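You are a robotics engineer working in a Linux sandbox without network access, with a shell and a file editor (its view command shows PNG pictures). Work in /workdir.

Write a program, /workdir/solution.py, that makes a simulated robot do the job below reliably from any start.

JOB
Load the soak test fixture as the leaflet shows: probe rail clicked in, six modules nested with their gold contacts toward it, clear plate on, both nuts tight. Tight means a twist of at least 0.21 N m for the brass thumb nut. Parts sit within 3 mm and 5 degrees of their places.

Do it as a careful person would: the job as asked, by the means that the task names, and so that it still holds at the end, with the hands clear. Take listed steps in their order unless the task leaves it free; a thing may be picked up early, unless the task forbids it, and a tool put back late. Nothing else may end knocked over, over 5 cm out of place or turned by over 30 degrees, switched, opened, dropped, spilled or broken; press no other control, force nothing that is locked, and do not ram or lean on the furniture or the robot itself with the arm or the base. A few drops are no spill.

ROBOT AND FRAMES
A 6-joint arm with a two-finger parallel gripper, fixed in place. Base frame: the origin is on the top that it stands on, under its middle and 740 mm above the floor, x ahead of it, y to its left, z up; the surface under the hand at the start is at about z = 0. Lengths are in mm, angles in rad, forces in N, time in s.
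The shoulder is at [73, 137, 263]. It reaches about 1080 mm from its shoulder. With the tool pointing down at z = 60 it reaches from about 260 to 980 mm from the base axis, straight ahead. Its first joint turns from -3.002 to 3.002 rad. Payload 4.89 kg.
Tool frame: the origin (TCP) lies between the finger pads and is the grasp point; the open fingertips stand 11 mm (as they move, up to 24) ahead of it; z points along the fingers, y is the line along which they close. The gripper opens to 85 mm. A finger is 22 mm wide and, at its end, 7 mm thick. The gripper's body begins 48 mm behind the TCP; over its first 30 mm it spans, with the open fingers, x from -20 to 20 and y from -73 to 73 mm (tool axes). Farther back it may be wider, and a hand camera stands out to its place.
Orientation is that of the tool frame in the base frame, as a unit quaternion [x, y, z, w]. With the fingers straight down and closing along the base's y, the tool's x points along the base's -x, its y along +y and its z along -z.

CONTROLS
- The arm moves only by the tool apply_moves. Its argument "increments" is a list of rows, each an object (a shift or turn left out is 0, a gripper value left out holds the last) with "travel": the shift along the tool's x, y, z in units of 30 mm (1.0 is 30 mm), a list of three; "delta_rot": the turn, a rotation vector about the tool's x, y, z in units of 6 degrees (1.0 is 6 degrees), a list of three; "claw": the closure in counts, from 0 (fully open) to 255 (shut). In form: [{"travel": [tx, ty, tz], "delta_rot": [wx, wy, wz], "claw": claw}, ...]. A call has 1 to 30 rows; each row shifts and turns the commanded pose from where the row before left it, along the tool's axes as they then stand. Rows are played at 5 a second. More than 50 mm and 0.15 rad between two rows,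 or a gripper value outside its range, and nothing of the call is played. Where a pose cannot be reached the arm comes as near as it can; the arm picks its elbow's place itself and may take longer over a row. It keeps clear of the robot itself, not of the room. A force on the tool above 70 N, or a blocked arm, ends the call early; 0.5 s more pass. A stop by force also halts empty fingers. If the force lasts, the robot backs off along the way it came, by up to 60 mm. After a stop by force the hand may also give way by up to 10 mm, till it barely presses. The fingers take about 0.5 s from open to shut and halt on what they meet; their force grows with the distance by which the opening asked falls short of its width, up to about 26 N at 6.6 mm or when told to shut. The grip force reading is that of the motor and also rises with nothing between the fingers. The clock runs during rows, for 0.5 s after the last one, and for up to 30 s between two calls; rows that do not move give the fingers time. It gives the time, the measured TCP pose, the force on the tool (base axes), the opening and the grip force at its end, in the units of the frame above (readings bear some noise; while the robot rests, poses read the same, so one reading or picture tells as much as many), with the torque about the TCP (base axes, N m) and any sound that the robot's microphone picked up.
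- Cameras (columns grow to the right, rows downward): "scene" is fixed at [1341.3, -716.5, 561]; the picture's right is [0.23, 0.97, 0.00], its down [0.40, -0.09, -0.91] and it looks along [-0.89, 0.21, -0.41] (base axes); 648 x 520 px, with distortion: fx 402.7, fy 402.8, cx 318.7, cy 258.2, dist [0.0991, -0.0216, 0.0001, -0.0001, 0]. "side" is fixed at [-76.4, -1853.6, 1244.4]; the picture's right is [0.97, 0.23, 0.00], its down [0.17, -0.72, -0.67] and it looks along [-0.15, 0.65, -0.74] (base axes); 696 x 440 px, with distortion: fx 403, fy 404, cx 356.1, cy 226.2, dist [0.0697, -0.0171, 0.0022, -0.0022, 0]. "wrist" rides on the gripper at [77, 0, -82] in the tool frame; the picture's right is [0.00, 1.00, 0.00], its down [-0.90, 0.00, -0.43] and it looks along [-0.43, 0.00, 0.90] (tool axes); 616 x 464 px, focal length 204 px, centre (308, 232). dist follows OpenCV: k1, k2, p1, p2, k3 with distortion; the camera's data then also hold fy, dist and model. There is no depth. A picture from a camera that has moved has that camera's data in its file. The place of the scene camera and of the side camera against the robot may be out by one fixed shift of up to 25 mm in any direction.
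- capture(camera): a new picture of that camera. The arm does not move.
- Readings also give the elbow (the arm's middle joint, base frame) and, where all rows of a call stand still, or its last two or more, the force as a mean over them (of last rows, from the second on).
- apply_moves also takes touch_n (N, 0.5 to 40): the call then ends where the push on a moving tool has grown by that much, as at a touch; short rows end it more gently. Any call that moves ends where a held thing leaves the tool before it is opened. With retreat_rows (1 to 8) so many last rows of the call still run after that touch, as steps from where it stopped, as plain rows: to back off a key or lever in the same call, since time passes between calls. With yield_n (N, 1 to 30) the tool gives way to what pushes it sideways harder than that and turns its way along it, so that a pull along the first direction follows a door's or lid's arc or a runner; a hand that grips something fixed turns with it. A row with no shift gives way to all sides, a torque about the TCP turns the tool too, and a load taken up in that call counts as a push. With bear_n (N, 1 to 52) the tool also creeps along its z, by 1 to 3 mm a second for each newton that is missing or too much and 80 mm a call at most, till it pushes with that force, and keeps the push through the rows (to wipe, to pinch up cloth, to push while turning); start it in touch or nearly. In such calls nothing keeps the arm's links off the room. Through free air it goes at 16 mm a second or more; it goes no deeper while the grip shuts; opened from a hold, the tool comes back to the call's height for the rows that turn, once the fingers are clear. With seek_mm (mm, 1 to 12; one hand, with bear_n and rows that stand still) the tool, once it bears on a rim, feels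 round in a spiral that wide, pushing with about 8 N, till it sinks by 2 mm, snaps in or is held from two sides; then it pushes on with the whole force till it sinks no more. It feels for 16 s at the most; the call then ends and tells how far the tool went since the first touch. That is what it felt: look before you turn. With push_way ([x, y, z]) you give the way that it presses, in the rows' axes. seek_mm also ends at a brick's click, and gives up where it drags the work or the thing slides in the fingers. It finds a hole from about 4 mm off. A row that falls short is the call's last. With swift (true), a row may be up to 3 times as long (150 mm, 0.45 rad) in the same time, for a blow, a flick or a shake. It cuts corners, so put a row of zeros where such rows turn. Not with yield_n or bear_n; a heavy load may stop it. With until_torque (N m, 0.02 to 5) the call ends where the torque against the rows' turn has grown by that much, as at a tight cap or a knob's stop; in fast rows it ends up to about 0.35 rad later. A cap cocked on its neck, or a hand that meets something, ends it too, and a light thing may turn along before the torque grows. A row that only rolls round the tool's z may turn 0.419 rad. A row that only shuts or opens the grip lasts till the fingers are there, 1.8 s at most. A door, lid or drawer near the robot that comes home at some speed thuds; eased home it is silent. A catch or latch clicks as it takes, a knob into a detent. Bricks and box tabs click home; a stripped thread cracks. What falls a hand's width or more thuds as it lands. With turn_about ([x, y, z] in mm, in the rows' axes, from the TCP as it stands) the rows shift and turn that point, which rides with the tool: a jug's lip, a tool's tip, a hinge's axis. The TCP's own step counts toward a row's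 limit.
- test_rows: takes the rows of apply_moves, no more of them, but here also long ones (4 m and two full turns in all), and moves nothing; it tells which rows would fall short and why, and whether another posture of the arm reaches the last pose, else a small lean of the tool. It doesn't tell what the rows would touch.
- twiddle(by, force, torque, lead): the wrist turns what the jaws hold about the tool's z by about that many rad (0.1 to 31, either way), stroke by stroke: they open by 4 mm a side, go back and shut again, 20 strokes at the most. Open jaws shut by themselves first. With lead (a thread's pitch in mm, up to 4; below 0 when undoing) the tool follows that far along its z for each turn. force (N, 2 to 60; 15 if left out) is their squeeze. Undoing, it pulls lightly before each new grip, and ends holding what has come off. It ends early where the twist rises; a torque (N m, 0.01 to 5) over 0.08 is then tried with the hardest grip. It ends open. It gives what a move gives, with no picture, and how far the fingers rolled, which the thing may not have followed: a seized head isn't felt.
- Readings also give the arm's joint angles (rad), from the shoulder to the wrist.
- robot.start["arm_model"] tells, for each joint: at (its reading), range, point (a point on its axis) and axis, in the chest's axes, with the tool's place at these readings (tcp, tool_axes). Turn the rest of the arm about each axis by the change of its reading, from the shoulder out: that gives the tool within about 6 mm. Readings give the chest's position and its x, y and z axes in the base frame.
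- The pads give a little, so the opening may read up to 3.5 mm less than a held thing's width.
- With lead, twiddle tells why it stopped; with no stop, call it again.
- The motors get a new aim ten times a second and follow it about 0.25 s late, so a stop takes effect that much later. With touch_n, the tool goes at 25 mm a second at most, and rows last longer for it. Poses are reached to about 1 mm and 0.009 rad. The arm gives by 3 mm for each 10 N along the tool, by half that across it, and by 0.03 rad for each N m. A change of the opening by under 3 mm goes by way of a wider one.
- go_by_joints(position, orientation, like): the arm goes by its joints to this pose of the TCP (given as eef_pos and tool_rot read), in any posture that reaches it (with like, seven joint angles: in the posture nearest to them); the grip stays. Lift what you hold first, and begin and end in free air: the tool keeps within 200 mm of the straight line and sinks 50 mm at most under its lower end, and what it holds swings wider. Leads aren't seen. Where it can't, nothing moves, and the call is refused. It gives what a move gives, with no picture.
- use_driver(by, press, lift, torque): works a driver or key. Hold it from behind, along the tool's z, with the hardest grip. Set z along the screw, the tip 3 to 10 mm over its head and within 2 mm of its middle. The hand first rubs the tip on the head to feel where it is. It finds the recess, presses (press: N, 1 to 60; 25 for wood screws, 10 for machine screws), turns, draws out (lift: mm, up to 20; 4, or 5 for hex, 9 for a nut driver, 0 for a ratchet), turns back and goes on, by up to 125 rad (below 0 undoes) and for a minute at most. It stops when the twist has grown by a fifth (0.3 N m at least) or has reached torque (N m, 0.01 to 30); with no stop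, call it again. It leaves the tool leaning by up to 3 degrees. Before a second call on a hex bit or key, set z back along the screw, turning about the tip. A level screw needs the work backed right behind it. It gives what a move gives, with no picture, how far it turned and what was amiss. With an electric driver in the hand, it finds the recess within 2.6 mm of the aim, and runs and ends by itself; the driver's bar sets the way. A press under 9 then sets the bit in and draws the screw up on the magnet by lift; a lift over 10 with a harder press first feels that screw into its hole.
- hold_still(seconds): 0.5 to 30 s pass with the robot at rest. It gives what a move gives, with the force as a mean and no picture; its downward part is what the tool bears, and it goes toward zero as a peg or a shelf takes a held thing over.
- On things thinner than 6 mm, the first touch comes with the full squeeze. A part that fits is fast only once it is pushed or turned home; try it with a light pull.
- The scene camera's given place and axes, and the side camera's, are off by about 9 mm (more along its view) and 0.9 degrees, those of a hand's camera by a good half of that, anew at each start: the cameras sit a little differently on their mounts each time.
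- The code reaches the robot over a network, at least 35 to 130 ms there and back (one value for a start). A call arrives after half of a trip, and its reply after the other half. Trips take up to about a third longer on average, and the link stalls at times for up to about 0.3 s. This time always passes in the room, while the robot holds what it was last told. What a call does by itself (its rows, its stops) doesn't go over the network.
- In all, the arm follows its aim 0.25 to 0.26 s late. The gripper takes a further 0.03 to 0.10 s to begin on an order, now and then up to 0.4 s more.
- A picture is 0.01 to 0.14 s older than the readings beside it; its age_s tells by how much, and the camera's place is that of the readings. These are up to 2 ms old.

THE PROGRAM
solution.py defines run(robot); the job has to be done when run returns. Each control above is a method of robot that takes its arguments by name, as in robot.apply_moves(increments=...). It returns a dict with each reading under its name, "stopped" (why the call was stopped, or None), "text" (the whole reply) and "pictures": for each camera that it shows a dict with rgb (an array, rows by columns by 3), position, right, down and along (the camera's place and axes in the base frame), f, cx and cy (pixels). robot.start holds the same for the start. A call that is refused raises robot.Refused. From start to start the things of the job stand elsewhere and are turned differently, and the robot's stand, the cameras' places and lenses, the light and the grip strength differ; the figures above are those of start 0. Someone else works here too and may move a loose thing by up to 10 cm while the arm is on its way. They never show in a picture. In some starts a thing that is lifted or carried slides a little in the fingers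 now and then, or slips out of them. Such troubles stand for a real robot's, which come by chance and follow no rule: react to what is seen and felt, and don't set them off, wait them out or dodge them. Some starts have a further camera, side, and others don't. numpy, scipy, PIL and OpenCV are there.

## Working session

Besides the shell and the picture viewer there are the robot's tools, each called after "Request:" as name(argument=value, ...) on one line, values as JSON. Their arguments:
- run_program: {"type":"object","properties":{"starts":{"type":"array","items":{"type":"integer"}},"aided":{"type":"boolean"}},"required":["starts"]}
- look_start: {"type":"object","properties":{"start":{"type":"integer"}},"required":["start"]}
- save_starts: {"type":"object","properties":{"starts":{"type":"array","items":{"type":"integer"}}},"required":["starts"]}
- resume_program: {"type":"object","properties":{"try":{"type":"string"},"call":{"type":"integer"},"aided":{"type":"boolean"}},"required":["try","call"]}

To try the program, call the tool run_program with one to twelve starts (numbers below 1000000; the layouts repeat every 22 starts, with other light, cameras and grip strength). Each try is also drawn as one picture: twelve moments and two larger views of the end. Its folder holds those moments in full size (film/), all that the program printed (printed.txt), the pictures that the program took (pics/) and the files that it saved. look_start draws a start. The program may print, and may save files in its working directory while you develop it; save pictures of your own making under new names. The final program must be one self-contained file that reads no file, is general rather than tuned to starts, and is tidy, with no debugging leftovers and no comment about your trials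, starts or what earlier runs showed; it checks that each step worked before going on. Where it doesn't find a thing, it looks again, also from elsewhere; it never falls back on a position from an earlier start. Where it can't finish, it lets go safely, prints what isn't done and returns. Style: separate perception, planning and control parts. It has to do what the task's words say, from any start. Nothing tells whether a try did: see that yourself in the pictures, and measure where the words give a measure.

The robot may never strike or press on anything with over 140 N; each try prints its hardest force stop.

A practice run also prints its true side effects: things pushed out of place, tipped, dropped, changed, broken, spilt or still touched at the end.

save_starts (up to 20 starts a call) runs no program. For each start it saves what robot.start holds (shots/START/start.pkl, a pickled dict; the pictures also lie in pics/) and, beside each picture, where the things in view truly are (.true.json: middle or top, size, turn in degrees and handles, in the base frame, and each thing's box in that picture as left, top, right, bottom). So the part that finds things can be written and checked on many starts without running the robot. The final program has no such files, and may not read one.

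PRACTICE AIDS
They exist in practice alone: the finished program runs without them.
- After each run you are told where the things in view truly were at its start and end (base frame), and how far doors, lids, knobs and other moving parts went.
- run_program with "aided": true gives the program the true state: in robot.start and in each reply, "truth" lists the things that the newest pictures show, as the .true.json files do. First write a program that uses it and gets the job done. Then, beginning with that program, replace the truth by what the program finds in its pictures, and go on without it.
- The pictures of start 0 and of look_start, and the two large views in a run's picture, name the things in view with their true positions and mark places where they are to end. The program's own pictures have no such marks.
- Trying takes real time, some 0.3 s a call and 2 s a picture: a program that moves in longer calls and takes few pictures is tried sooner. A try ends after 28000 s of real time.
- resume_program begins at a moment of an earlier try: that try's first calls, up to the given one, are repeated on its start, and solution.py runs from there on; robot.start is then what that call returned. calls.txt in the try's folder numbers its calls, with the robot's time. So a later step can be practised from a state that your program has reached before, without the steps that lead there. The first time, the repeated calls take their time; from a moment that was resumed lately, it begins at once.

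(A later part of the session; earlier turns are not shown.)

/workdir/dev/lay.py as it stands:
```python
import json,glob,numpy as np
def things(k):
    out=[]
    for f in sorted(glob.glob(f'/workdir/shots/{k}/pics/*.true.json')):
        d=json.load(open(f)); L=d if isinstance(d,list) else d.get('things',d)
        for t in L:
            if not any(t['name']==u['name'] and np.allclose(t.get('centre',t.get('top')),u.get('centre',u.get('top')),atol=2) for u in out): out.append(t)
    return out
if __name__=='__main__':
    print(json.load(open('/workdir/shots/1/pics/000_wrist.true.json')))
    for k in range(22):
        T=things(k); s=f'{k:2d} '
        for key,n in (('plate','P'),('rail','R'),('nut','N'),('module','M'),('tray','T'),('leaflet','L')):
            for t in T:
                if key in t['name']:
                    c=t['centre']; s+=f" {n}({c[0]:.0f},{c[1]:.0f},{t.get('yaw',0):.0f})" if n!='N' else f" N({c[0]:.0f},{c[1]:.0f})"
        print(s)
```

```bash
cd /workdir; cat dev/lib.py dev/base2.py; cat dev/mech2.py; cat dev/collect.py; cat dev/pp.sh; cat dev/data.py
```

```text
import sys,time,glob; sys.path.insert(0,'/workdir/dev'); sys.path.insert(0,'/workdir')
import numpy as np
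np.set_printoptions(suppress=True,linewidth=200,precision=2)
for _f in sorted(glob.glob('/workdir/src/*.py')): exec(compile(open(_f).read(),_f,'exec'))
from data import load,bgr
from mont import mont
def views_of(d,mount):
    out=[]
    for e in d['log']:
        v=View(e['pic'],e['tool'][:3,3],e['opening'],mount); v.e=e; v.hide([box_corners(*b) for b in BOXES['robot']]); out.append(v)
    return out
def overlay(v,shape,frame,zoom=3,margin=12,rel=None):
    rel=inverse(v.camera)@frame if rel is None else rel
    w=v.window(shape,rel,margin)
    if w is None: return np.zeros((50,50,3),np.uint8)
    P,_=v.render(shape,rel,w,zoom)
    im=cv2.resize(crop(v.rgb,w),None,fx=zoom,fy=zoom,interpolation=cv2.INTER_CUBIC).clip(0,255).astype(np.uint8)[...,::-1].copy()
    e=np.zeros(P.shape,bool); e[1:]|=P[1:]!=P[:-1]; e[:,1:]|=P[:,1:]!=P[:,:-1]
    im[e]=(im[e]*.4+np.array([0,255,0])*.6); return im
def mountinfo(m):
    e=inverse(CAMERA_ON_TOOL)@m.frame; return np.r_[e[:3,3],np.degrees(rotation_vector(e))]
def pinfo(T): return np.r_[T[:3,3],np.degrees(yaw_of(T)),np.degrees(tilt_of(T))]

def chart_image(c): return (np.dstack([c.maps['bench']*.6+c.maps['white'],c.maps['white']+c.maps['gold']+.4*(c.maps['plain']-c.maps['white']),c.maps['tray']*.5+c.maps['gold']+c.maps['red']+c.maps['white']]).clip(0,1)*255*c.seen[...,None]).astype(np.uint8)[::-1].copy()
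def truth_pose(t): return pose((*t['centre'][:2],t['foot_top_z'][0]),np.radians(t['yaw']))
def kind_of(t): return [k for k in ('module','rail','plate','nut','tray','leaflet') if k in t['name']][0]
import numpy as np, pickle, json
from scipy.spatial.transform import Rotation as Rot
D=np.radians
def Rz(a): return Rot.from_euler('z',a).as_matrix()
def down(yaw): return Rz(yaw)@np.diag([-1.,1,-1])
class Arm:
    def __init__(s,robot):
        s.r=robot; s.take(robot.start); s.sync(); s.n=0
    def take(s,rep,tag=None):
        s.rep=rep
        s.p=np.array(rep['eef_pos'],float); s.R=Rot.from_quat(rep['tool_rot']).as_matrix()
        if tag:
            extra={k:v for k,v in rep.items() if k not in('text','pictures','truth','t','eef_pos','tool_rot','ft_force','ft_torque','opening','grip_force','joint angles','elbow','chest position','chest axes',"joints allow a turn about the tool's z of") and v is not None}
            print(tag,'t',rep['t'],'p',rep['eef_pos'],'d',(s.p-s.cp).round(1),np.degrees(Rot.from_matrix(s.R@s.cR.T).as_rotvec()).round(1),'F',rep['ft_force'],'T',rep['ft_torque'],'o',rep['opening'],rep['grip_force'],extra)
        return rep
    def sync(s): s.cp,s.cR=s.p.copy(),s.R.copy()
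    def rows(s,p,R,step=45,astep=0.14):
        rv=Rot.from_matrix(s.cR.T@R).as_rotvec()
        n=int(max(1,np.ceil(np.linalg.norm(p-s.cp)/step),np.ceil(np.linalg.norm(rv)/astep)))
        out=[];Rk=s.cR
        for k in range(n):
            out.append({'travel':(Rk.T@(p-s.cp)/n/30).tolist(),'delta_rot':(rv/n/D(6)).tolist()})
            Rk=Rk@Rot.from_rotvec(rv/n).as_matrix()
        return out
    def go(s,p,R=None,step=45,still=0,tag='go',**kw):
        p=np.array(p,float);R=s.cR if R is None else R
        rows=s.rows(p,R,step)+[{}]*still
        s.cp,s.cR=p,R
        for i in range(0,len(rows),30):
            rep=s.take(s.r.apply_moves(increments=rows[i:i+30],**kw),tag)
            if rep['stopped'] or 'out of reach' in rep['text']: s.sync();break
        if 'bear_n' in kw: s.sync()
        return rep
    def fine(s,p,R=None,tol=0.5):
        p=np.array(p,float);R=s.cR if R is None else R
        s.go(p,R,still=1,tag=None)
        for i in range(8):
            e=p-s.p
            if np.abs(e[:2]).max()<tol and abs(e[2])<1: break
            s.go(s.cp+0.7*e,R,still=1,tag=None)
        s.take(s.rep,f'fine{i} {(s.p-p).round(1)}')
    def by(s,d,**kw): return s.go(s.cp+d,**kw)
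    def grip(s,w,n=1):
        c=int(np.clip(round((85-w)*255/85.5),0,255)) if w>0 else 255
        return s.take(s.r.apply_moves(increments=[{'claw':c}]*n),f'grip {w}')
    def snap(s,name=None):
        rep=s.r.capture(camera='wrist'); s.n+=1
        pickle.dump({'rep':rep,'arm':{k:v for k,v in s.rep.items() if k!='pictures'}},open(f'snap_{s.n:03d}_{name}.pkl','wb'))
        if 'truth' in rep: s.truth=rep['truth']
        return rep
    def tell(s,name,near):
        T=[t for t in s.truth if name in t['name']]
        if T:
            t=min(T,key=lambda t:np.linalg.norm(np.array(t['centre'][:2])-near[:2])); print('   truth',t)
def run(robot):
    a=Arm(robot)
    F=np.array([480,-275,0.]); t=F+[0,0,44+41]
    a.snap('held'); a.tell('plate',t)
    a.go(t+[0,0,25],down(0),step=5,tag=None); a.fine(t+[0,0,25]); a.snap('held'); a.tell('plate',t)
    a.go(t+[0,0,-4],step=1.5,touch_n=8,tag='ins'); a.by([0,0,0],still=2); a.snap('in'); a.tell('plate',t)
    if a.p[2]>t[2]+8:
        a.by([0,0,0],still=3,bear_n=12,seek_mm=4,tag='seek'); a.snap('in'); a.tell('plate',t)
    a.grip(40); a.go(t+[0,0,70]); a.snap('done'); a.tell('plate',t)
    for g,x,off,kw in (((432,-163,26.),-116,0,dict(torque=0.3)),((778,-123,26.),116,2,dict())):
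        g=np.array(g); a.go(g+[0,0,120],down(D(-90))); a.grip(50); a.go(g+[0,0,20],tag=None); a.fine(g); a.snap('pre'); a.grip(0); a.snap('held')
        a.go(g+[0,0,120],step=20,still=2,tag=None)
        t=F+[x+off,0,68+26]; a.go(t+[0,0,30],tag=None); a.fine(t+[0,0,6]); a.snap('held'); a.tell('nut',t)
        a.go(t+[0,0,-10],step=1,touch_n=5,tag='ins'); a.by([0,0,0],still=2); a.snap('in'); a.tell('nut',t)
        if a.p[2]>93: a.by([0,0,0],still=3,bear_n=6,seek_mm=4,tag='seek'); a.snap('in'); a.tell('nut',t)
        for i in range(5):
            rep=a.take(robot.twiddle(by=12,lead=1.25,**kw),'tw'); a.sync(); a.snap('tw'); a.tell('nut',t)
        print(rep['text'])
        a.by([0,0,60]); a.snap('done')
import pickle
class Arm0:
    def __init__(s,robot):
        s.r=robot; s.K=Kinematics(robot.start); s.read(robot.start); s.aim=s.tool.copy(); s.log=[]; s.truth=[]; s.note(robot.start)
    def note(s,rep):
        for t in rep.get('truth',[]):
            if not any(t['name']==u['name'] and flat_distance(t['centre'],u['centre'])<3 for u in s.truth): s.truth.append(t)
    def read(s,rep):
        s.rep=rep; s.tool=pose(rep['eef_pos'],axes=quaternion_matrix(rep['tool_rot'])); s.q=np.array(rep['joint angles'])[s.K.used]
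    def play(s,poses,**kw):
        rows=rows_along(s.aim,poses)+[{}]
        for i in range(0,len(rows),30):
            s.read(s.r.apply_moves(increments=rows[i:i+30],**kw))
            if s.rep['stopped'] or 'out of reach' in s.rep['text']:
                print('STOP',s.rep['text'][-300:]); s.aim=s.tool.copy(); return False
        s.aim=poses[-1]; return True
    def go(s,T):
        q=s.K.posture(T)
        if q is None: return False
        dy=wrap(tool_yaw(T)-tool_yaw(s.aim)); want=(q[0]-s.q[0])-(q[5]-s.q[5]); dy+=2*np.pi*round((want-dy)/2/np.pi)
        P=glide(s.aim,T,dy)
        k=int(np.ceil(len(P)/28)); sub=P[::-1][::k][::-1]
        if 'every row' not in s.r.test_rows(increments=rows_along(s.aim,sub))['text']: return False
        return s.play(P)
    def snap(s,tag,**kw):
        rep=s.r.capture(camera='wrist'); s.note(rep); p=dict(rep['pictures']['wrist'])
        p['png']=cv2.imencode('.png',p.pop('rgb'))[1]
        s.log.append(dict(tag=tag,pic=p,tool=s.tool,opening=s.rep['opening'],**kw))
def run(robot):
    a=Arm0(robot); K=a.K
    p=a.tool[:3,3].copy(); p[2]=460; q1=a.q[0]
    a.go(shifted(a.aim,p-a.aim[:3,3]))
    for d in (-135,-45,45,135):
        if a.go(tool_pose(p,q1+np.radians(d))): a.snap('high')
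    parts=[t for t in a.truth if any(w in t['name'] for w in('module','nut','rail','plate'))]
    print(len(parts))
    parts.sort(key=lambda t:K.azimuth(t['centre']))
    rng=np.random.default_rng(0)
    for t in parts:
        c=np.array(t['centre']); big='rail' in t['name'] or 'plate' in t['name']
        h=190 if big else 115
        cur=tool_yaw(a.aim); n=0; done=[]
        for d in (0,60,-60,120,-120,180,30,-30,90,-90,150,-150):
            y=cur+np.radians(d)
            if any(abs(wrap(y-u))<1.0 for u in done): continue
            for off in (77,30,120,170):
                T=tool_pose([*(c+off*heading(y))[:2],h+40*(off>100)],y)
                if T[1,3]<-470 and 250<T[0,3]<800: continue
                if K.posture(T) is None: continue
                L=[u for u in a.truth if u['name']=='leaflet']
                if L:
                    l=transform(inverse(pose(L[0]['centre'],np.radians(L[0]['yaw']))),T[:3,3])
                    if abs(l[0])<330 and l[1]>-110: continue
                if a.go(T): a.snap('near',truth=t); done.append(y); break
            if len(done)>=2: break
    pickle.dump(dict(log=a.log,truth=a.truth,start={k:v for k,v in robot.start.items() if k!='pictures'}),open('data.pkl','wb'))
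sed -e "s/the force on the tool changed by as much as was asked; the commanded pose now lies on the row's line, as far along as the tool got/TOUCH/g" -e "s/'size': \[[^]]*\], //" -e "s/'name': //" $1
import pickle,glob,cv2,numpy as np,sys
sys.path.insert(0,'/workdir')
from mont import mont
def load(f):
    d=pickle.load(open(f,'rb'))
    for e in d['log']:
        e['pic']['rgb']=cv2.imdecode(e['pic'].pop('png'),1)
    return d
def bgr(e): return np.ascontiguousarray(e['pic']['rgb'][...,::-1])
```

```bash
cd /workdir; python dev/lay.py; cat dev/t7.py
```

```text
{'time_s': 0.0, 'things': [{'name': 'silver sensor module', 'centre': [844.0, -385.0, 18.0], 'size': [32.0, 40.0, 28.0], 'yaw': -128.0, 'tilt': 0, 'foot_top_z': [4.0, 32.0], 'box': [300, 341, 317, 360]}, {'name': 'silver sensor module', 'centre': [660.0, -118.0, 14.0], 'size': [32.0, 40.0, 28.0], 'yaw': 54.0, 'tilt': 0, 'foot_top_z': [0.0, 28.0], 'box': [420, 284, 441, 306]}, {'name': 'silver sensor module', 'centre': [791.0, -116.0, 14.0], 'size': [32.0, 40.0, 28.0], 'yaw': -135.0, 'tilt': 0, 'foot_top_z': [0.0, 28.0]}, {'name': 'silver sensor module', 'centre': [580.0, -107.0, 14.0], 'size': [32.0, 40.0, 28.0], 'yaw': -128.0, 'tilt': 0, 'foot_top_z': [0.0, 28.0], 'box': [429, 253, 457, 277]}, {'name': 'silver sensor module', 'centre': [941.0, -386.0, 14.0], 'size': [32.0, 40.0, 28.0], 'yaw': -140.0, 'tilt': 0, 'foot_top_z': [0.0, 28.0], 'box': [301, 366, 317, 381]}, {'name': 'silver sensor module', 'centre': [537.0, -444.0, 14.0], 'size': [32.0, 40.0, 28.0], 'yaw': 33.0, 'tilt': 0, 'foot_top_z': [0.0, 28.0], 'box': [266, 235, 290, 258]}, {'name': 'clear hold-down plate', 'centre': [135.0, -271.0, 19.0], 'size': [260.0, 112.0, 38.0], 'yaw': 179.0, 'tilt': 0, 'foot_top_z': [0.0, 38.0], 'box': [346, 0, 444, 79]},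 {'name': 'white probe rail', 'centre': [307.0, -394.0, 13.0], 'size': [198.0, 41.0, 26.0], 'yaw': -14.0, 'tilt': 0, 'foot_top_z': [0.0, 26.0], 'box': [279, 19, 327, 182]}, {'name': 'brass thumb nut', 'centre': [456.0, -170.0, 7.0], 'size': [28.0, 28.0, 14.0], 'yaw': 27.0, 'tilt': 0, 'foot_top_z': [0.0, 14.0], 'box': [417, 199, 436, 216]}, {'name': 'brass thumb nut', 'centre': [520.0, -377.0, 7.0], 'size': [28.0, 28.0, 14.0], 'yaw': 117.0, 'tilt': 0, 'foot_top_z': [0.0, 14.0], 'box': [304, 232, 319, 247]}, {'name': 'leaflet', 'centre': [505.0, -583.0, 133.0], 'size': [420.0, 193.0, 265.0], 'yaw': 180.0, 'tilt': 0, 'foot_top_z': [0.0, 265.0], 'box': [0, 72, 265, 459]}]}
 0  P(540,-413,-133) R(729,-303,-18) N(381,-299) N(578,-29) M(373,105,35) M(247,-170,-39) M(659,-144,148) M(212,-62,-136) M(325,-192,152) M(370,-232,-59) T(356,94,-36) L(715,43,-44)
 1  P(135,-271,179) R(307,-394,-14) N(456,-170) N(520,-377) M(844,-385,-128) M(660,-118,54) M(791,-116,-135) M(580,-107,-128) M(941,-386,-140) M(537,-444,33) L(505,-583,180)
 2  P(130,-267,175) R(169,-387,-177) N(541,-109) N(755,-470) M(686,-440,-23) M(602,-94,-66) M(964,-290,40) M(726,-120,-3) M(801,-372,144) M(673,-331,-179) T(765,-330,-180)
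 3  P(128,-295,-39) R(528,-414,19) N(774,-474) N(549,-147) M(841,-303,-137) M(936,-202,115) M(792,-115,-143) M(598,-63,175) M(670,-126,145) M(740,-348,-114)
 4  P(154,-495,-79) R(455,-408,-20) N(432,-163) N(778,-123) M(778,-217,38) M(677,-394,111) M(543,-122,137) M(847,-190,-109) M(823,-393,50) M(619,-159,179)
 5  P(182,-291,-178) R(133,-486,57) N(412,-110) N(712,-102) M(825,-455,57) M(547,-99,-124) M(742,-470,93) M(758,-165,-119) M(936,-222,115) M(561,-421,-170) L(480,-579,-180)
 6  P(171,-265,179) R(270,-404,7) N(674,-196) N(505,-129) M(785,-274,4) M(841,-374,110) M(706,-285,140) M(822,-127,-55) M(589,-405,-33) M(586,-112,-83)
 7  P(227,240,-164) R(186,-99,-97) N(588,-25) N(776,257) M(781,12,126) M(922,-38,68) M(673,188,-69) M(757,-114,119) M(563,346,83) M(758,185,114)
 8  P(144,-291,180) R(118,-437,11) N(574,-416) N(607,-115) M(493,-422,161) M(861,-495,-66) M(424,-135,-18) M(922,-357,-44) M(954,-163,167) M(388,-403,137) L(462,-578,-177)
 9  P(246,-239,100) R(287,-434,178) N(558,-84) N(576,-420) M(810,-178,173) M(817,-344,-120) M(808,-266,177) M(684,-12,-28) M(726,-270,89) M(776,-497,11) L(480,-579,-180)
10  P(167,-253,179) R(220,-376,-177) N(441,-115) N(930,-341) M(873,-138,-1) M(595,-96,54) M(671,-200,-4) M(805,-72,111) M(588,-401,-29) M(817,-276,-14)
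11  P(149,-258,-176) R(222,-381,12) N(413,-415) N(493,-150) M(742,-506,-80) M(901,-157,71) M(794,-358,-118) M(537,-56,18) M(801,-159,-48) M(534,-412,-53) L(481,-573,-177)
12  P(285,-169,-95) R(178,-461,-113) N(352,-389) N(788,-197) M(723,-217,22) M(615,-398,-139) M(433,-138,-168) M(886,-122,36) M(581,-91,41) M(442,-408,121) T(765,-330,-180) L(540,-572,179)
13  P(163,-292,178) R(415,-400,7) N(588,-391) N(626,-83) M(822,-327,-177) M(612,-153,101) M(440,-139,156) M(698,-335,-23) M(954,-287,18) M(709,-202,-123) L(544,-559,-177)
14  P(150,-338,86) R(367,-120,-153) N(531,-80) N(724,-143) M(928,-403,-171) M(583,-436,-24) M(473,-426,117) M(663,-223,123) M(794,-436,-52) M(770,-306,-32) L(484,-580,179)
15  P(282,-39,-121) R(462,-126,52) N(592,336) N(638,373) M(926,413,119) M(703,189,-20) M(651,66,26) M(754,293,-167) M(705,100,-164) M(455,265,33)
16  P(169,-305,-158) R(295,-448,-179) N(662,-33) N(712,-88) M(714,-436,137) M(512,-26,151) M(360,-376,-69) M(584,-404,-153) M(831,-360,132) M(466,-435,-85)
17  P(286,248,-113) R(311,-6,168) N(538,-13) N(713,290) M(832,221,-44) M(638,87,-6) M(873,-60,-40) M(754,219,-2) M(602,-18,-39) M(456,258,-29) T(765,70,180)
18  P(169,-261,173) R(189,-404,179) N(753,-191) N(481,-113) M(723,-366,-162) M(777,-448,79) M(359,-413,45) M(851,-483,159) M(826,-154,170) M(468,-419,160)
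19  P(330,34,167) R(213,-90,127) N(283,-286) N(549,-215) M(407,-566,179) M(767,-575,133) M(607,-175,163) M(322,-335,-58) M(635,-250,40) M(701,-357,112) L(151,-412,136)
20  P(309,-188,-142) R(576,-1,-122) N(315,174) N(536,277) M(891,174,-7) M(812,305,110) M(798,169,-14) M(674,107,63) M(604,449,-24) M(526,376,70) L(728,-99,-136)
21  P(81,-287,178) R(109,-392,-178) N(443,-143) N(499,-118) M(558,-343,-169) M(832,-201,-3) M(656,-442,2) M(469,-407,-123) M(649,-116,-57) M(341,-433,-18) L(380,-579,180)
from lib import *
for f in sorted(glob.glob('/workdir/runs/01[45]_start*/data.pkl'))[int(sys.argv[1])::2]:
    d=load(f); m=Mount(); V=views_of(d,m); H=[v for v in V if v.e['tag']=='high']; t=time.time(); st=int(f.split('/')[-2].split('start')[1])
    F=find_fixture(H,m); F=calibrate(F,V[:4]+V[4::3],m,(6,4,2.5,1.5)); t1=time.time(); S=Scene(F,H); t2=time.time()
    for v in V: v.hide(S.screens())
    S.tray=find_tray(H,S.fixture,S.bench); t3=time.time(); S.search(H); t4=time.time()
    tt=[u for u in d['truth'] if 'tray' in u['name']]
    print(st,'bench',S.bench.ravel().round(),'tray',None if S.tray is None else pinfo(S.tray)[[0,1,3]].round(1),[(u['centre'][:2],u['yaw']) for u in tt],np.diff([t,t1,t2,t3,t4]).round())
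    s='    '
    for u in d['truth']:
        k=kind_of(u)
        if k in S.COUNTS:
            T=truth_pose(u); c=[p for p in S.loose if p.kind==k and flat_distance(p.place,u['centre'])<15]
            if not c: s+=f' MISS {k}{u["centre"][:2]}'; continue
            e=inverse(T)@c[0].frame; s+=f" {k[0]}{np.linalg.norm(e[:3,3]):.0f}/{np.degrees(wrap(yaw_of(e),{'module':2*np.pi,'nut':1e-6}.get(k,np.pi))):.0f}({match_score(k,c[0].frame,nearest_views(H,c[0].hull,3,.45)):.2f})"; S.loose.remove(c[0])
    print(s,'EXTRA',[(p.kind,p.place.round()) for p in S.loose])
```

View /workdir/start0/pics/000_scene.png

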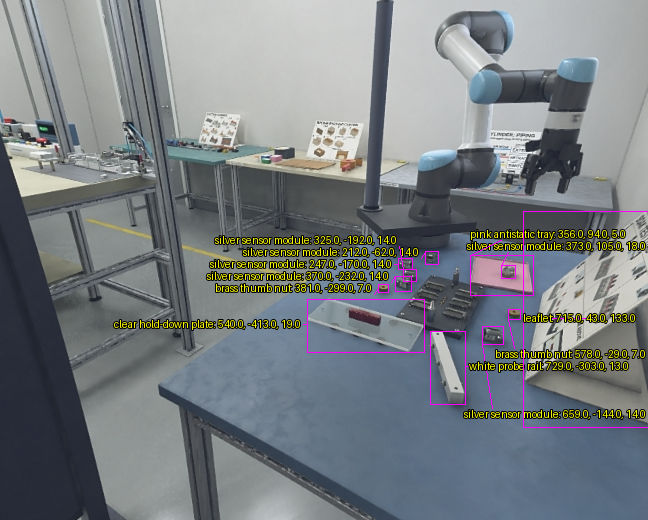

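```bash
cd /workdir; ls runs; cat dev/mech1.py | head -60; bash dev/pp.sh runs/010*/printed.txt | cut -c1-330 | head -50
```

```text
003_start1
004_start1
005_start1
006_start1
007_start1
008_start1
009_start1
010_start1
011_start1
012_start1
013_start1
014_start29
014_start41
015_start22
015_start23
015_start24
015_start25
015_start26
015_start27
015_start28
015_start30
015_start31
015_start32
015_start33
015_start34
016_start4
017_start4
018_start4
019_start4
020_start4
def run(robot):
    a=Arm(robot)
    F=np.array([480,-275,0.])
    cur=[np.arctan2(a.R[1,1]*0-a.R[0,1],a.R[1,1])]
    print('yaw0',cur)
    def travel(p,y):
        n=int(abs(y-cur[0])/1.5)+1; p0=a.cp.copy()
        for k in range(1,n+1): a.go(p0+(np.array(p)-p0)*k/n,down(cur[0]+(y-cur[0])*k/n),tag=None)
        cur[0]=y
    def pick(yaws,p):
        q1=np.degrees(np.arctan2(p[1],p[0]-60))-np.degrees(np.arcsin(10/np.hypot(p[0]-60,p[1])))
        return [y for y in yaws]
    def wrap(y,c): return (y-c+180)%360-180+c
    a.go([480,-200,330],down(cur[0]),tag=None)
    # rail
    r=np.array([455,-408,0.]);y=D(-20); travel(r+[0,0,300],y); a.grip(50)
    a.go(r+[0,0,150],tag=None); a.snap('pre'); a.tell('rail',r); r=r+Rz(y)@[-30,0,0]; a.fine(r+[0,0,37]); a.grip(0); a.go(r+[0,0,130],step=20,still=2); a.snap('held'); a.tell('rail',r)
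    travel(F+[-30,0,130],0); a.go(F+[-30,0,75],step=20,tag=None);a.fine(F+[-30,0,68]); a.snap('held'); a.tell('rail',F)
    a.go(F+[-30,0,46],step=1,touch_n=8,tag='ins'); a.by([0,0,0],still=2); a.snap('railin'); a.tell('rail',F)
    a.grip(36); a.go(F+[-30,0,150]); a.snap('done'); a.tell('rail',F)
    M=[((778,-217),38),((677,-394),111),((543,-122),137),((847,-190),-109),((823,-393),50),((619,-159),179)]
    for (m,ym),(nx,side) in zip(M,[(-60,-1),(0,-1),(60,-1),(-60,1),(0,1),(60,1)]):
        m=np.array([*m,0.]); a.go([*m[:2],150],tag=None); a.snap('l')
        T=[t for t in a.truth if 'module' in t['name']]; t=min(T,key=lambda t:np.linalg.norm(np.array(t['centre'][:2])-m[:2])); print(t)
        m=np.array([*t['centre'][:2],t['foot_top_z'][0]]); ym=t['yaw']
        g=m+Rz(D(ym))@[0,8,35.5]; yn=0 if side>0 else 180
        c1=np.degrees(np.arctan2(m[1],m[0]-60)); c2=-33
        s=min((1,-1),key=lambda s:max(abs(wrap(ym+90*s,c1)-c1),abs(wrap(yn+90*s,c2)-c2)))
        travel(g+[0,0,110],D(wrap(ym+90*s,c1))); a.grip(50); a.go(g+[0,0,20],tag=None); a.fine(g,tol=0.7); a.grip(0)
        a.go(g+[0,0,110],step=20,still=2,tag=None)
        t=F+[nx,side*42.5,16]+Rz(D(yn))@[0,8,35.5]
        travel(t+[0,0,90],D(wrap(yn+90*s,c2))); a.go(t+[0,0,20],step=20,tag=None); a.fine(t+[0,0,14])
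        a.go(t+[0,0,-4],step=1.5,touch_n=6,tag='ins')
        a.grip(38); a.go(t+[0,0,100],tag=None); a.snap('done'); a.tell('module',t)
    g=np.array([154,-495,41.]); travel([250,-330,200],D(-79)); a.go(g+[0,0,150],tag=None); a.snap('pre'); a.tell('plate',g); a.grip(45); a.go(g+[0,0,50]); a.fine(g); a.snap('pre'); a.grip(0); a.snap('held')
    a.go(g+[0,0,80],step=15,still=2);a.snap('held'); a.tell('plate',g)
    a.go([154,-400,160],step=20)
    t=F+[0,0,44+41]; travel([330,-300,170],D(-40)); travel(t+[0,0,70],0); a.fine(t+[0,0,25]); a.snap('held'); a.tell('plate',t)
    a.by([0,0,0],still=1)
go t 3.5 p [698.7, -21.6, 200.2] d [-1.3 -1.6  0.2] [0.  0.  0.1] F [-0.5, -0.6, 0.3] T [-0.01, 0.03, -0.03] o 85.2 0.0 {}
go t 5.9 p [701.2, -21.5, 33.4] d [ 1.2 -1.5 -1.6] [0.  0.  0.1] F [0.6, -0.2, 0.4] T [0.0, 0.01, -0.02] o 85.2 0.1 {}
grip 85 t 6.6 p [701.2, -21.5, 33.4] d [ 1.2 -1.5 -1.6] [0.  0.  0.1] F [0.3, -0.4, 0.2] T [0.03, 0.0, 0.01] o 85.2 0.0 {'mean force': [0.06, -0.19, -0.2]}
touch t 10.9 p [700.4, -20.9, 10.9] d [ 0.4 -0.9 10.9] [0.  0.  0.1] F [-0.6, -0.5, 0.4] T [0.02, 0.02, 0.03] o 85.2 0.2 {'stopped': "stopped in row 18: TOUCH", 'stopped in row 18': "TOUCH"}
after t 12.1 p [700.4, -20.9, 10.9] d [0. 0. 0.] [0. 0. 0.] F [0.6, 0.4, 1.0] T [0.02, -0.04, -0.01] o 85.2 0.3 {'mean force': [-0.27, 0.04, 0.37]}
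up5 t 13.0 p [700.3, -20.9, 15.3] d [-0.1  0.  -0.6] [0. 0. 0.] F [0.4, 0.3, 0.5] T [0.01, 0.03, 0.01] o 85.2 0.1 {}
go t 14.0 p [699.8, -19.9, 34.7] d [-0.2  0.1 -0.3] [0.  0.  0.1] F [0.1, 0.2, 0.5] T [-0.01, 0.0, 0.03] o 85.2 0.1 {}
grip 60 t 15.0 p [699.8, -19.9, 34.7] d [-0.2  0.1 -0.3] [0.  0.  0.1] F [-0.4, -0.1, 0.6] T [0.0, 0.02, 0.0] o 60.1 0.0 {'mean force': [0.31, -0.15, 0.38]}
touch t 18.1 p [699.5, -20.0, 18.9] d [-0.5  0.  18.9] [0.  0.  0.1] F [0.0, 0.5, 0.7] T [0.0, 0.0, 0.03] o 60.1 0.5 {'stopped': "stopped in row 12: TOUCH", 'stopped in row 12': "TOUCH"}
after t 19.2 p [699.5, -20.0, 18.9] d [0. 0. 0.] [0. 0. 0.] F [-0.1, 0.5, 0.5] T [0.03, 0.01, -0.01] o 60.1 0.7 {'mean force': [0.0, 0.03, 0.21]}
up5 t 20.2 p [699.5, -20.8, 24.1] d [ 0.  -0.8  0.2] [0. 0. 0.] F [-0.2, 0.8, -0.1] T [-0.02, -0.02, -0.01] o 60.1 0.1 {}
go t 21.1 p [701.1, -20.7, 34.9] d [ 1.1 -0.7 -0.1] [ 0.   0.  -0.3] F [-0.4, -0.4, -0.6] T [0.01, -0.02, 0.01] o 60.1 0.0 {}
grip 44 t 22.1 p [701.1, -20.7, 34.9] d [ 1.1 -0.7 -0.1] [ 0.   0.  -0.3] F [-0.8, -0.5, 0.3] T [-0.02, 0.02, -0.04] o 43.9 0.0 {'mean force': [0.08, -0.12, -0.16]}
touch t 24.9 p [700.3, -20.2, 22.0] d [ 0.3 -0.2 22. ] [ 0.   0.  -0.3] F [-0.1, 0.3, 1.1] T [0.0, 0.0, 0.04] o 43.9 0.1 {'stopped': "stopped in row 11: TOUCH", 'stopped in row 11': "TOUCH"}
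after t 26.1 p [700.3, -20.2, 22.0] d [0. 0. 0.] [0. 0. 0.] F [0.3, 0.6, 0.3] T [0.01, 0.0, -0.03] o 43.9 0.1 {'mean force': [-0.2, -0.34, 0.28]}
up5 t 27.0 p [700.2, -20.1, 26.4] d [-0.1  0.1 -0.6] [0. 0. 0.] F [-0.3, 0.8, -0.1] T [0.0, 0.03, 0.04] o 43.9 0.0 {}
go t 28.0 p [700.3, -19.6, 34.1] d [ 0.3  0.4 -0.9] [0.  0.  0.1] F [-0.3, 0.4, 0.0] T [-0.05, 0.0, -0.03] o 43.9 0.1 {}
grip 36 t 29.0 p [700.3, -19.6, 34.0] d [ 0.3  0.4 -1. ] [0.  0.  0.1] F [0.3, 0.6, 0.9] T [-0.02, 0.01, 0.04] o 36.2 0.0 {'mean force': [-0.03, -0.02, -0.27]}
touch t 31.4 p [700.3, -20.2, 22.9] d [ 0.3 -0.2 22.9] [0.  0.  0.1] F [0.1, -0.4, 0.4] T [0.01, -0.02, 0.0] o 36.2 0.0 {'stopped': "stopped in row 10: TOUCH", 'stopped in row 10': "TOUCH"}
after t 32.6 p [700.3, -20.2, 22.9] d [0. 0. 0.] [0. 0. 0.] F [-0.4, 0.1, 0.1] T [0.01, -0.03, -0.01] o 36.2 0.1 {'mean force': [-0.15, 0.04, 0.18]}
up5 t 33.6 p [700.2, -19.6, 27.1] d [-0.1  0.6 -0.8] [0. 0. 0.] F [0.1, -0.4, -0.2] T [0.01, -0.02, -0.01] o 36.2 0.0 {}
go t 34.5 p [700.3, -19.8, 33.7] d [ 0.3  0.2 -1.3] [0.  0.  0.1] F [-0.1, 0.5, -1.0] T [-0.03, 0.03, -0.01] o 36.2 0.1 {}
grip 28 t 35.5 p [699.8, -19.0, 33.9] d [-0.2  1.  -1.1] [0.  0.  0.1] F [0.0, 0.5, 0.6] T [0.03, -0.02, 0.02] o 28.1 0.0 {'mean force': [-0.12, -0.2, -0.16]}
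touch t 38.1 p [700.6, -19.5, 23.7] d [ 0.6  0.5 23.7] [0.  0.  0.1] F [-0.6, 0.0, 0.6] T [0.0, 0.01, 0.02] o 28.1 0.1 {'stopped': "stopped in row 10: TOUCH", 'stopped in row 10': "TOUCH"}
after t 39.2 p [700.6, -19.5, 23.7] d [0. 0. 0.] [0. 0. 0.] F [-0.2, -0.2, 0.6] T [-0.01, -0.04, -0.01] o 28.1 0.0 {'mean force': [0.21, 0.08, 0.26]}
up5 t 40.2 p [700.4, -19.6, 28.3] d [-0.2 -0.1 -0.4] [0. 0. 0.] F [0.0, 0.3, -0.7] T [-0.03, 0.0, 0.02] o 28.1 0.0 {}
go t 41.2 p [699.9, -20.6, 34.0] d [-0.1 -0.6 -1. ] [0.  0.  0.1] F [0.1, 0.2, -1.0] T [0.0, 0.01, -0.03] o 28.1 0.0 {}
grip 24 t 42.5 p [699.9, -20.6, 33.9] d [-0.1 -0.6 -1.1] [0.  0.  0.1] F [0.3, 0.0, 0.2] T [0.02, -0.01, -0.03] o 24.0 0.0 {'mean force': [-0.09, 0.08, -0.05]}
touch t 45.0 p [699.1, -20.6, 24.1] d [-0.9 -0.6 24.1] [0.  0.  0.1] F [0.7, -0.5, 1.1] T [-0.01, -0.03, 0.01] o 24.0 0.1 {'stopped': "stopped in row 9: TOUCH", 'stopped in row 9': "TOUCH"}
after t 46.1 p [699.2, -20.6, 24.2] d [0.1 0.  0.1] [0. 0. 0.] F [0.3, -0.2, 0.9] T [0.01, 0.05, -0.01] o 24.0 0.1 {'mean force': [-0.01, 0.22, -0.37]}
up5 t 47.1 p [700.0, -20.2, 29.0] d [ 0.9  0.4 -0.1] [0. 0. 0.] F [0.3, -0.2, -0.1] T [0.0, 0.02, 0.01] o 24.0 0.0 {}
go t 48.1 p [700.1, -20.3, 34.6] d [ 0.1 -0.3 -0.4] [ 0.   0.  -0.5] F [0.5, 0.6, 0.7] T [-0.02, 0.01, -0.02] o 24.0 0.0 {}
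grip 16 t 49.0 p [700.1, -20.3, 34.6] d [ 0.1 -0.3 -0.4] [ 0.   0.  -0.5] F [-0.5, 1.0, -0.5] T [0.0, -0.02, -0.01] o 16.0 0.0 {'mean force': [0.05, 0.23, 0.04]}
touch t 51.5 p [700.1, -20.2, 24.2] d [ 0.1 -0.2 24.2] [ 0.   0.  -0.5] F [0.8, 0.0, 0.8] T [0.0, 0.01, -0.01] o 16.0 0.1 {'stopped': "stopped in row 9: TOUCH", 'stopped in row 9': "TOUCH"}
after t 52.6 p [700.1, -20.1, 24.3] d [0.  0.1 0.1] [0. 0. 0.] F [-0.6, -0.8, 0.3] T [0.02, 0.01, -0.01] o 16.0 0.0 {'mean force': [0.07, -0.13, 0.3]}
up5 t 53.6 p [699.8, -19.9, 29.3] d [-0.3  0.3  0.1] [0. 0. 0.] F [-0.2, -0.4, 0.2] T [-0.01, 0.04, -0.01] o 16.0 0.1 {}
go t 54.6 p [699.8, -19.0, 35.1] d [-0.2  1.   0.1] [0.  0.  0.1] F [-0.3, 0.3, -0.8] T [0.02, -0.03, 0.05] o 16.0 0.1 {}
grip 0 t 55.5 p [699.7, -19.0, 35.1] d [-0.3  1.   0.1] [0.  0.  0.1] F [-0.3, -0.1, 0.1] T [0.02, -0.01, -0.01] o 0.0 21.1 {'mean force': [0.14, -0.27, -0.15]}
touch t 58.0 p [699.8, -19.9, 23.8] d [-0.2  0.1 23.8] [0.  0.  0.1] F [-1.6, 0.3, 0.0] T [-0.01, 0.0, 0.0] o 0.0 20.5 {'stopped': "stopped in row 9: TOUCH", 'stopped in row 9': "TOUCH"}
after t 59.2 p [699.8, -19.9, 23.8] d [0. 0. 0.] [0. 0. 0.] F [-1.1, -0.3, 0.0] T [0.03, 0.02, 0.01] o 0.0 20.9 {'mean force': [0.07, 0.18, -0.04]}
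up5 t 60.2 p [699.5, -18.9, 29.1] d [-0.3  1.   0.3] [0. 0. 0.] F [-0.6, -0.7, 0.4] T [0.0, 0.02, 0.02] o 0.0 21.0 {}
go t 61.4 p [699.4, -18.4, 150.3] d [-0.6  1.6  0.3] [ 0.  -0.1 -0. ] F [0.3, -0.8, -1.1] T [0.0, 0.03, 0.01] o 0.0 21.1 {}
grip 55 t 62.5 p [699.7, -18.5, 150.4] d [-0.3  1.5  0.4] [0. 0. 0.] F [0.4, -0.2, 0.6] T [0.0, 0.04, 0.04] o 55.4 0.0 {'mean force': [-0.14, -0.07, -0.02]}
go t 65.7 p [306.0, -393.7, 149.8] d [-1.   0.3 -0.2] [ 0.3 -0.4 -0.1] F [0.2, -0.3, 0.5] T [-0.01, -0.01, 0.0] o 55.4 0.2 {}
fine7 [-0.1  0.2  0.2] t 73.9 p [306.9, -393.8, 60.2] d [1.1 1.  0.8] [-0.  -0.1  0.2] F [-0.2, -0.7, -0.2] T [0.01, -0.02, -0.02] o 55.4 0.0 {}
fine5 [-0.4  0.2  0.4] t 79.8 p [306.6, -393.8, 39.4] d [-0.2  0.2  1.5] [-0.  -0.1  0.2] F [0.6, 0.6, -0.6] T [0.0, 0.02, 0.02] o 55.4 0.1 {}
grip 0 t 81.3 p [306.8, -393.6, 40.8] d [0.  0.4 2.9] [-0.  -0.1  0.2] F [-1.1, 1.5, 5.7] T [-0.02, -0.08, 0.06] o 24.1 27.9 {'mean force': [-0.69, 1.09, 4.3]}
go t 82.8 p [307.4, -393.2, 49.3] d [0.6 0.8 1.4] [-0.  -0.1  0.2] F [1.2, -0.4, -1.0] T [0.02, -0.02, -0.03] o 24.1 27.7 {'mean force': [-0.1, 0.07, -1.35]}
go t 84.8 p [307.1, -394.2, 130.7] d [ 0.1 -0.2  0.7] [-0.  -0.1  0.2] F [0.0, 0.9, -1.7] T [0.0, -0.04, -0.02] o 24.1 28.2 {'mean force': [0.32, 0.28, -1.46]}
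go t 87.7 p [479.7, -273.4, 130.5] d [-0.3  1.6  0.5] [-0.2  0.2  0. ] F [-0.2, -0.1, -1.5] T [0.02, -0.02, -0.01] o 24.1 28.2 {}
```

```bash
cd /workdir; grep -l snap runs/*/printed.txt; grep -h -B6 -A2 "snap" runs/*/printed.txt | sed -e "s/the force on the tool changed by as much as was asked; the commanded pose now lies on the row's line, as far along as the tool got/TOUCH/g" | cut -c1-360 | head -30; echo; bash dev/pp.sh runs/017*/printed.txt | cut -c1-300 | head -24; echo; bash dev/pp.sh runs/020*/printed.txt | cut -c1-420 | sed -n 1,32p
```

```text
runs/010_start1/printed.txt
go t 82.8 p [307.4, -393.2, 49.3] d [0.6 0.8 1.4] [-0.  -0.1  0.2] F [1.2, -0.4, -1.0] T [0.02, -0.02, -0.03] o 24.1 27.7 {'mean force': [-0.1, 0.07, -1.35]}
go t 84.8 p [307.1, -394.2, 130.7] d [ 0.1 -0.2  0.7] [-0.  -0.1  0.2] F [0.0, 0.9, -1.7] T [0.0, -0.04, -0.02] o 24.1 28.2 {'mean force': [0.32, 0.28, -1.46]}
go t 87.7 p [479.7, -273.4, 130.5] d [-0.3  1.6  0.5] [-0.2  0.2  0. ] F [-0.2, -0.1, -1.5] T [0.02, -0.02, -0.01] o 24.1 28.2 {}
go t 88.8 p [479.4, -273.4, 74.5] d [-0.6  1.6 -0.5] [-0.2  0.1  0. ] F [0.3, -0.1, -0.6] T [0.0, -0.04, 0.01] o 24.1 27.4 {}
fine1 [-0.4 -0.3  0.6] t 90.8 p [479.6, -275.3, 70.6] d [0.4 1.  0.8] [-0.2  0.1  0. ] F [-0.5, 0.0, -2.1] T [0.0, -0.02, -0.02] o 24.1 27.5 {}
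   truth {'name': 'white probe rail', 'centre': [479.0, -275.0, 43.0], 'size': [198.0, 41.0, 26.0], 'yaw': 0.0, 'tilt': 0, 'foot_top_z': [29.0, 57.0]}
ins t 95.5 p [480.2, -274.8, 54.9] d [0.2 0.2 6.9] [-0.1  0.   0. ] F [0.2, 0.3, 0.6] T [0.06, -0.1, 0.01] o 24.1 27.8 {'stopped': "stopped in row 20: TOUCH", 'heard': 'snap', 'stopped in row 20': "TOUCH"}
go t 96.7 p [480.2, -274.8, 54.9] d [0. 0. 0.] [0. 0. 0.] F [1.0, -3.8, -0.9] T [0.09, -0.08, 0.03] o 24.1 27.5 {'mean force': [0.29, -2.37, -0.62]}
   truth {'name': 'white probe rail', 'centre': [480.0, -275.0, 27.0], 'size': [198.0, 41.0, 26.0], 'yaw': 0.0, 'tilt': 0, 'foot_top_z': [14.0, 40.0]}

yaw0 [np.float64(0.0)]
grip 50 t 6.0 p [452.9, -405.8, 299.7] d [-2.1  2.2 -0.3] [-0.1  0.2 -0.1] F [-0.2, 0.1, -0.3] T [0.03, -0.01, 0.02] o 50.1 0.0 {'mean force': [-0.1, 0.08, -0.19]}
   truth {'white probe rail', 'centre': [455.0, -408.0, 13.0], 'yaw': -20.0, 'tilt': 0, 'foot_top_z': [0.0, 26.0]}
fine1 [-0.3  0.2  0.1] t 9.7 p [426.5, -397.5, 37.1] d [-0.7  1.  -1.2] [-0.1  0.2 -0.1] F [-0.4, 0.0, -0.3] T [0.02, -0.03, 0.01] o 50.1 0.1 {}
grip 0 t 10.8 p [426.5, -397.5, 37.2] d [-0.7  1.  -1.1] [ 0.   0.1 -0.1] F [-0.8, 0.2, 0.4] T [-0.02, 0.01, -0.01] o 24.0 21.5 {'mean force': [0.04, -0.32, 0.37]}
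go t 12.8 p [426.1, -398.3, 129.8] d [-0.7 -0.6 -0.2] [ 0.1  0.3 -0.1] F [-0.1, -0.3, -1.9] T [0.01, 0.04, -0.02] o 24.0 21.5 {'mean force': [0.32, 0.26, -1.19]}
   truth {'white probe rail', 'centre': [455.0, -409.0, 106.0], 'yaw': -20.0, 'tilt': 0, 'foot_top_z': [92.0, 119.0]}
fine6 [-0.2 -0.4  0. ] t 21.9 p [449.8, -275.4, 68.0] d [-0.8 -0.4 -0.2] [-0.2  0.2  0. ] F [0.2, 0.9, -1.3] T [-0.01, -0.01, -0.03] o 24.0 21.9 {}
   truth {'white probe rail', 'centre': [481.0, -275.0, 44.0], 'yaw': 0.0, 'tilt': 0, 'foot_top_z': [30.0, 57.0]}
ins t 24.2 p [450.2, -275.4, 63.4] d [ 0.2 -0.4 17.4] [-0.1  0.1  0.1] F [-0.4, 0.0, 0.1] T [0.02, 0.02, 0.06] o 24.0 21.8 {'stopped': "stopped in row 8: TOUCH", 'stopped in row 8': "TOUCH"}
go t 25.3 p [450.2, -275.4, 63.4] d [0. 0. 0.] [0. 0. 0.] F [-0.2, 1.2, 0.1] T [0.03, 0.01, 0.05] o 24.0 21.7 {'mean force': [-0.38, 0.55, 0.18]}
   truth {'white probe rail', 'centre': [481.0, -275.0, 39.0], 'yaw': 0.0, 'tilt': 0, 'foot_top_z': [26.0, 52.0]}
grip 36 t 26.3 p [451.4, -275.2, 63.3] d [ 1.2  0.2 -0.1] [0. 0. 0.] F [0.5, -0.5, -0.4] T [-0.01, -0.03, 0.0] o 36.2 0.0 {'mean force': [-0.01, 0.11, 0.03]}
go t 27.3 p [450.4, -274.8, 149.7] d [ 0.4  0.2 -0.3] [-0.1 -0.1  0. ] F [0.4, 0.5, 0.5] T [-0.01, 0.01, 0.0] o 36.2 0.0 {}
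   truth {'white probe rail', 'centre': [480.0, -275.0, 28.0], 'yaw': 0.0, 'tilt': 0, 'foot_top_z': [15.0, 41.0]}
{'silver sensor module', 'centre': [778.0, -217.0, 14.0], 'yaw': 38.0, 'tilt': 0, 'foot_top_z': [0.0, 28.0]}
grip 50 t 32.8 p [772.9, -210.4, 146.5] d [-0.2  0.3  1. ] [-0.1 -0.2  0. ] F [0.0, 0.4, -0.8] T [-0.02, 0.03, 0.0] o 50.1 0.1 {'mean force': [-0.03, -0.27, 0.33]}
fine1 [ 0.4 -0.   0.6] t 35.6 p [773.5, -210.7, 36.1] d [0.2 0.8 1.2] [-0.1 -0.2  0. ] F [0.2, 0.3, 0.5] T [0.02, -0.03, -0.01] o 50.1 0.1 {}
grip 0 t 37.1 p [773.5, -210.6, 36.3] d [0.2 0.9 1.4] [ 0.  -0.3  0. ] F [0.2, 0.7, 0.8] T [-0.01, 0.01, 0.02] o 25.3 22.0 {'mean force': [-0.1, 0.15, 0.64]}
fine7 [-0.5  0.1  0. ] t 53.9 p [419.5, -325.4, 65.5] d [-0.2 -0.  -0.3] [-0.1 -0.1 -0.2] F [-0.9, 0.1, -0.4] T [-0.01, 0.02, -0.01] o 24.8 21.6 {}
ins t 56.8 p [419.9, -325.3, 52.4] d [-0.1  0.2  4.9] [ 0.   0.  -0.2] F [-0.5, 0.3, 0.5] T [0.03, 0.0, 0.01] o 24.8 21.1 {'stopped': "stopped in row 12: TOUCH", 'stopped in row 12': "TOUCH"}
grip 38 t 57.7 p [419.8, -325.3, 52.3] d [-0.1  0.  -0.1] [0. 0. 0.] F [-0.1, 1.0, 0.0] T [-0.02, -0.02, 0.02] o 39.4 0.1 {'mean force': [0.21, -0.17, 0.14]}
   truth {'silver sensor module', 'centre': [420.0, -318.0, 30.0], 'yaw': 180.0, 'tilt': 0, 'foot_top_z': [16.0, 44.0]}
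{'silver sensor module', 'centre': [677.0, -394.0, 18.0], 'yaw': 111.0, 'tilt': 0, 'foot_top_z': [4.0, 32.0]}

   truth {'clear hold-down plate', 'centre': [479.0, -276.0, 88.0], 'yaw': 0.0, 'tilt': 0, 'foot_top_z': [68.0, 107.0]}
fine4 [-0.4  0.1  0.5] t 225.4 p [479.6, -274.9, 110.5] d [0.7 1.4 0.8] [0.  0.3 0.2] F [-0.1, 0.1, -2.7] T [0.01, 0.01, -0.02] o 15.7 21.8 {}
   truth {'clear hold-down plate', 'centre': [479.0, -275.0, 85.0], 'yaw': 0.0, 'tilt': 0, 'foot_top_z': [65.0, 104.0]}
ins t 229.6 p [481.8, -273.9, 88.9] d [1.8 1.1 7.9] [0.  0.3 0.1] F [0.1, -0.3, -1.1] T [-0.1, 0.17, -0.01] o 15.7 22.3 {'stopped': "stopped in row 18: TOUCH", 'stopped in row 18': "TOUCH"}
go t 230.7 p [481.7, -273.8, 88.9] d [-0.1  0.1  0. ] [-0.2 -0.   0. ] F [0.4, -3.5, -3.9] T [-0.11, -0.05, -0.08] o 15.7 21.5 {'mean force': [0.78, -2.55, -3.37]}
   truth {'clear hold-down plate', 'centre': [481.0, -274.0, 63.0], 'yaw': 0.0, 'tilt': 0, 'foot_top_z': [44.0, 82.0]}
grip 40 t 231.7 p [481.4, -272.9, 89.0] d [-0.4  1.   0.1] [-0.2 -0.   0. ] F [0.2, 0.7, -0.3] T [0.01, -0.01, 0.02] o 40.8 0.1 {'mean force': [0.38, -0.66, -0.57]}
go t 232.7 p [480.4, -274.3, 155.4] d [0.4 0.7 0.4] [-0.2 -0.1  0. ] F [0.3, 0.7, -0.2] T [0.0, -0.05, -0.01] o 40.8 0.0 {}
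   truth {'clear hold-down plate', 'centre': [481.0, -274.0, 63.0], 'yaw': 0.0, 'tilt': 0, 'foot_top_z': [44.0, 82.0]}
go t 235.7 p [431.8, -161.7, 144.9] d [-0.2  1.3 -1.1] [-0.2  0.1 -0. ] F [0.0, 0.4, -0.8] T [-0.05, -0.01, 0.03] o 40.8 0.1 {}
grip 50 t 236.7 p [431.8, -161.9, 145.4] d [-0.2  1.1 -0.6] [-0.2  0.1 -0. ] F [0.2, 0.1, -0.3] T [0.05, -0.02, 0.0] o 50.8 0.0 {'mean force': [0.14, 0.2, 0.37]}
fine4 [-0.4 -0.1 -0.5] t 242.6 p [431.6, -163.1, 25.5] d [-0.7  0.7 -0.5] [-0.2  0.1 -0. ] F [0.2, 0.0, -0.2] T [0.03, -0.01, 0.01] o 50.8 0.1 {}
grip 0 t 244.1 p [431.6, -163.0, 25.1] d [-0.7  0.8 -0.9] [-0.2  0.1 -0. ] F [0.2, 0.6, 0.6] T [0.0, 0.01, 0.02] o 27.9 21.5 {'mean force': [0.1, 0.09, 0.24]}
fine1 [-0.1  0.1  0.2] t 249.5 p [363.9, -274.9, 100.2] d [-1.7  0.5  0.4] [-0.2  0.1 -0. ] F [0.3, 0.0, 0.4] T [0.03, 0.03, 0.01] o 27.9 21.8 {}
   truth {'brass thumb nut', 'centre': [364.0, -275.0, 82.0], 'yaw': -26.0, 'tilt': 1, 'foot_top_z': [75.0, 90.0]}
ins t 252.5 p [364.3, -274.1, 90.5] d [0.3 0.9 6.5] [-0.2  0.2 -0. ] F [-1.2, -0.2, 0.0] T [0.01, 0.03, 0.01] o 27.4 21.5 {'stopped': "stopped in row 12: TOUCH", 'stopped in row 12': "TOUCH"}
go t 253.7 p [364.3, -274.2, 90.5] d [ 0.  -0.1  0. ] [ 0.1  0.1 -0. ] F [0.3, 2.7, -0.2] T [0.04, 0.07, -0.02] o 27.4 21.3 {'mean force': [-0.59, 2.3, 0.77]}
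   truth {'brass thumb nut', 'centre': [364.0, -275.0, 72.0], 'yaw': -24.0, 'tilt': 0, 'foot_top_z': [65.0, 79.0]}
tw t 301.3 p [364.3, -274.9, 87.5] d [ 0.  -0.8 -3. ] [-0.5  0.1 32.4] F [0.0, 0.2, 0.2] T [0.0, -0.03, 0.01] o 42.5 0.1 {'mean force': [-0.09, -0.03, 0.0], 'fingers rolled': 12.008, 'strokes': 6}
   truth {'brass thumb nut', 'centre': [364.0, -275.0, 70.0], 'yaw': 17.0, 'tilt': 0, 'foot_top_z': [63.0, 77.0]}
tw t 340.1 p [364.1, -274.5, 84.3] d [-0.2  0.4 -3.2] [  -0.2   -1.5 -148. ] F [0.8, -0.6, 0.3] T [0.02, 0.0, -0.03] o 41.3 0.0 {'mean force': [0.15, 0.11, 0.14], 'fingers rolled': 12.008, 'strokes': 5}
   truth {'brass thumb nut', 'centre': [364.0, -275.0, 68.0], 'yaw': 50.0, 'tilt': 0, 'foot_top_z': [61.0, 75.0]}
tw t 388.4 p [363.5, -274.9, 82.9] d [-0.6 -0.4 -1.4] [ 0.2  0.4 32.2] F [0.3, -0.9, 0.1] T [0.01, -0.05, 0.0] o 41.3 0.1 {'mean force': [-0.03, -0.2, -0.74], 'fingers rolled': 12.008, 'strokes': 5}
   truth {'brass thumb nut', 'centre': [364.0, -275.0, 65.0], 'yaw': 82.0, 'tilt': 0, 'foot_top_z': [58.0, 72.0]}
tw t 410.5 p [363.9, -274.3, 81.7] d [ 0.4  0.6 -1.2] [  0.8   0.5 112.1] F [-0.2, 1.4, -0.8] T [-0.03, 0.03, -0.01] o 41.3 0.0 {'stopped': 'the twist at the wrist rose to the torque asked for', 'mean force': [-0.03, 0.0, -0.12], 'fingers rolled': 2.094, 'strokes': 3}
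   truth {'brass thumb nut', 'centre': [364.0, -275.0, 65.0], 'yaw': -44.0, 'tilt': 0, 'foot_top_z': [58.0, 72.0]}
tw t 434.2 p [363.4, -274.6, 81.7] d [-0.5 -0.3  0. ] [  -0.4   -0.9 -122.3] F [-0.3, -1.0, -0.5] T [0.0, 0.01, 0.02] o 41.5 0.1 {'stopped': 'the twist at the wrist rose to the torque asked for', 'mean force': [0.01, -0.16, 0.02], 'fingers rolled': 2.059, 'strokes': 4}
   truth {'brass thumb nut', 'centre': [364.0, -275.0, 65.0], 'yaw': -46.0, 'tilt': 0, 'foot_top_z': [58.0, 72.0]}
t: 434.2
eef_pos: [363.4, -274.6, 81.7]
tool_rot: [0.999, -0.032, 0.0, 0.004]
ft_force: [-0.3, -1.0, -0.5]
```

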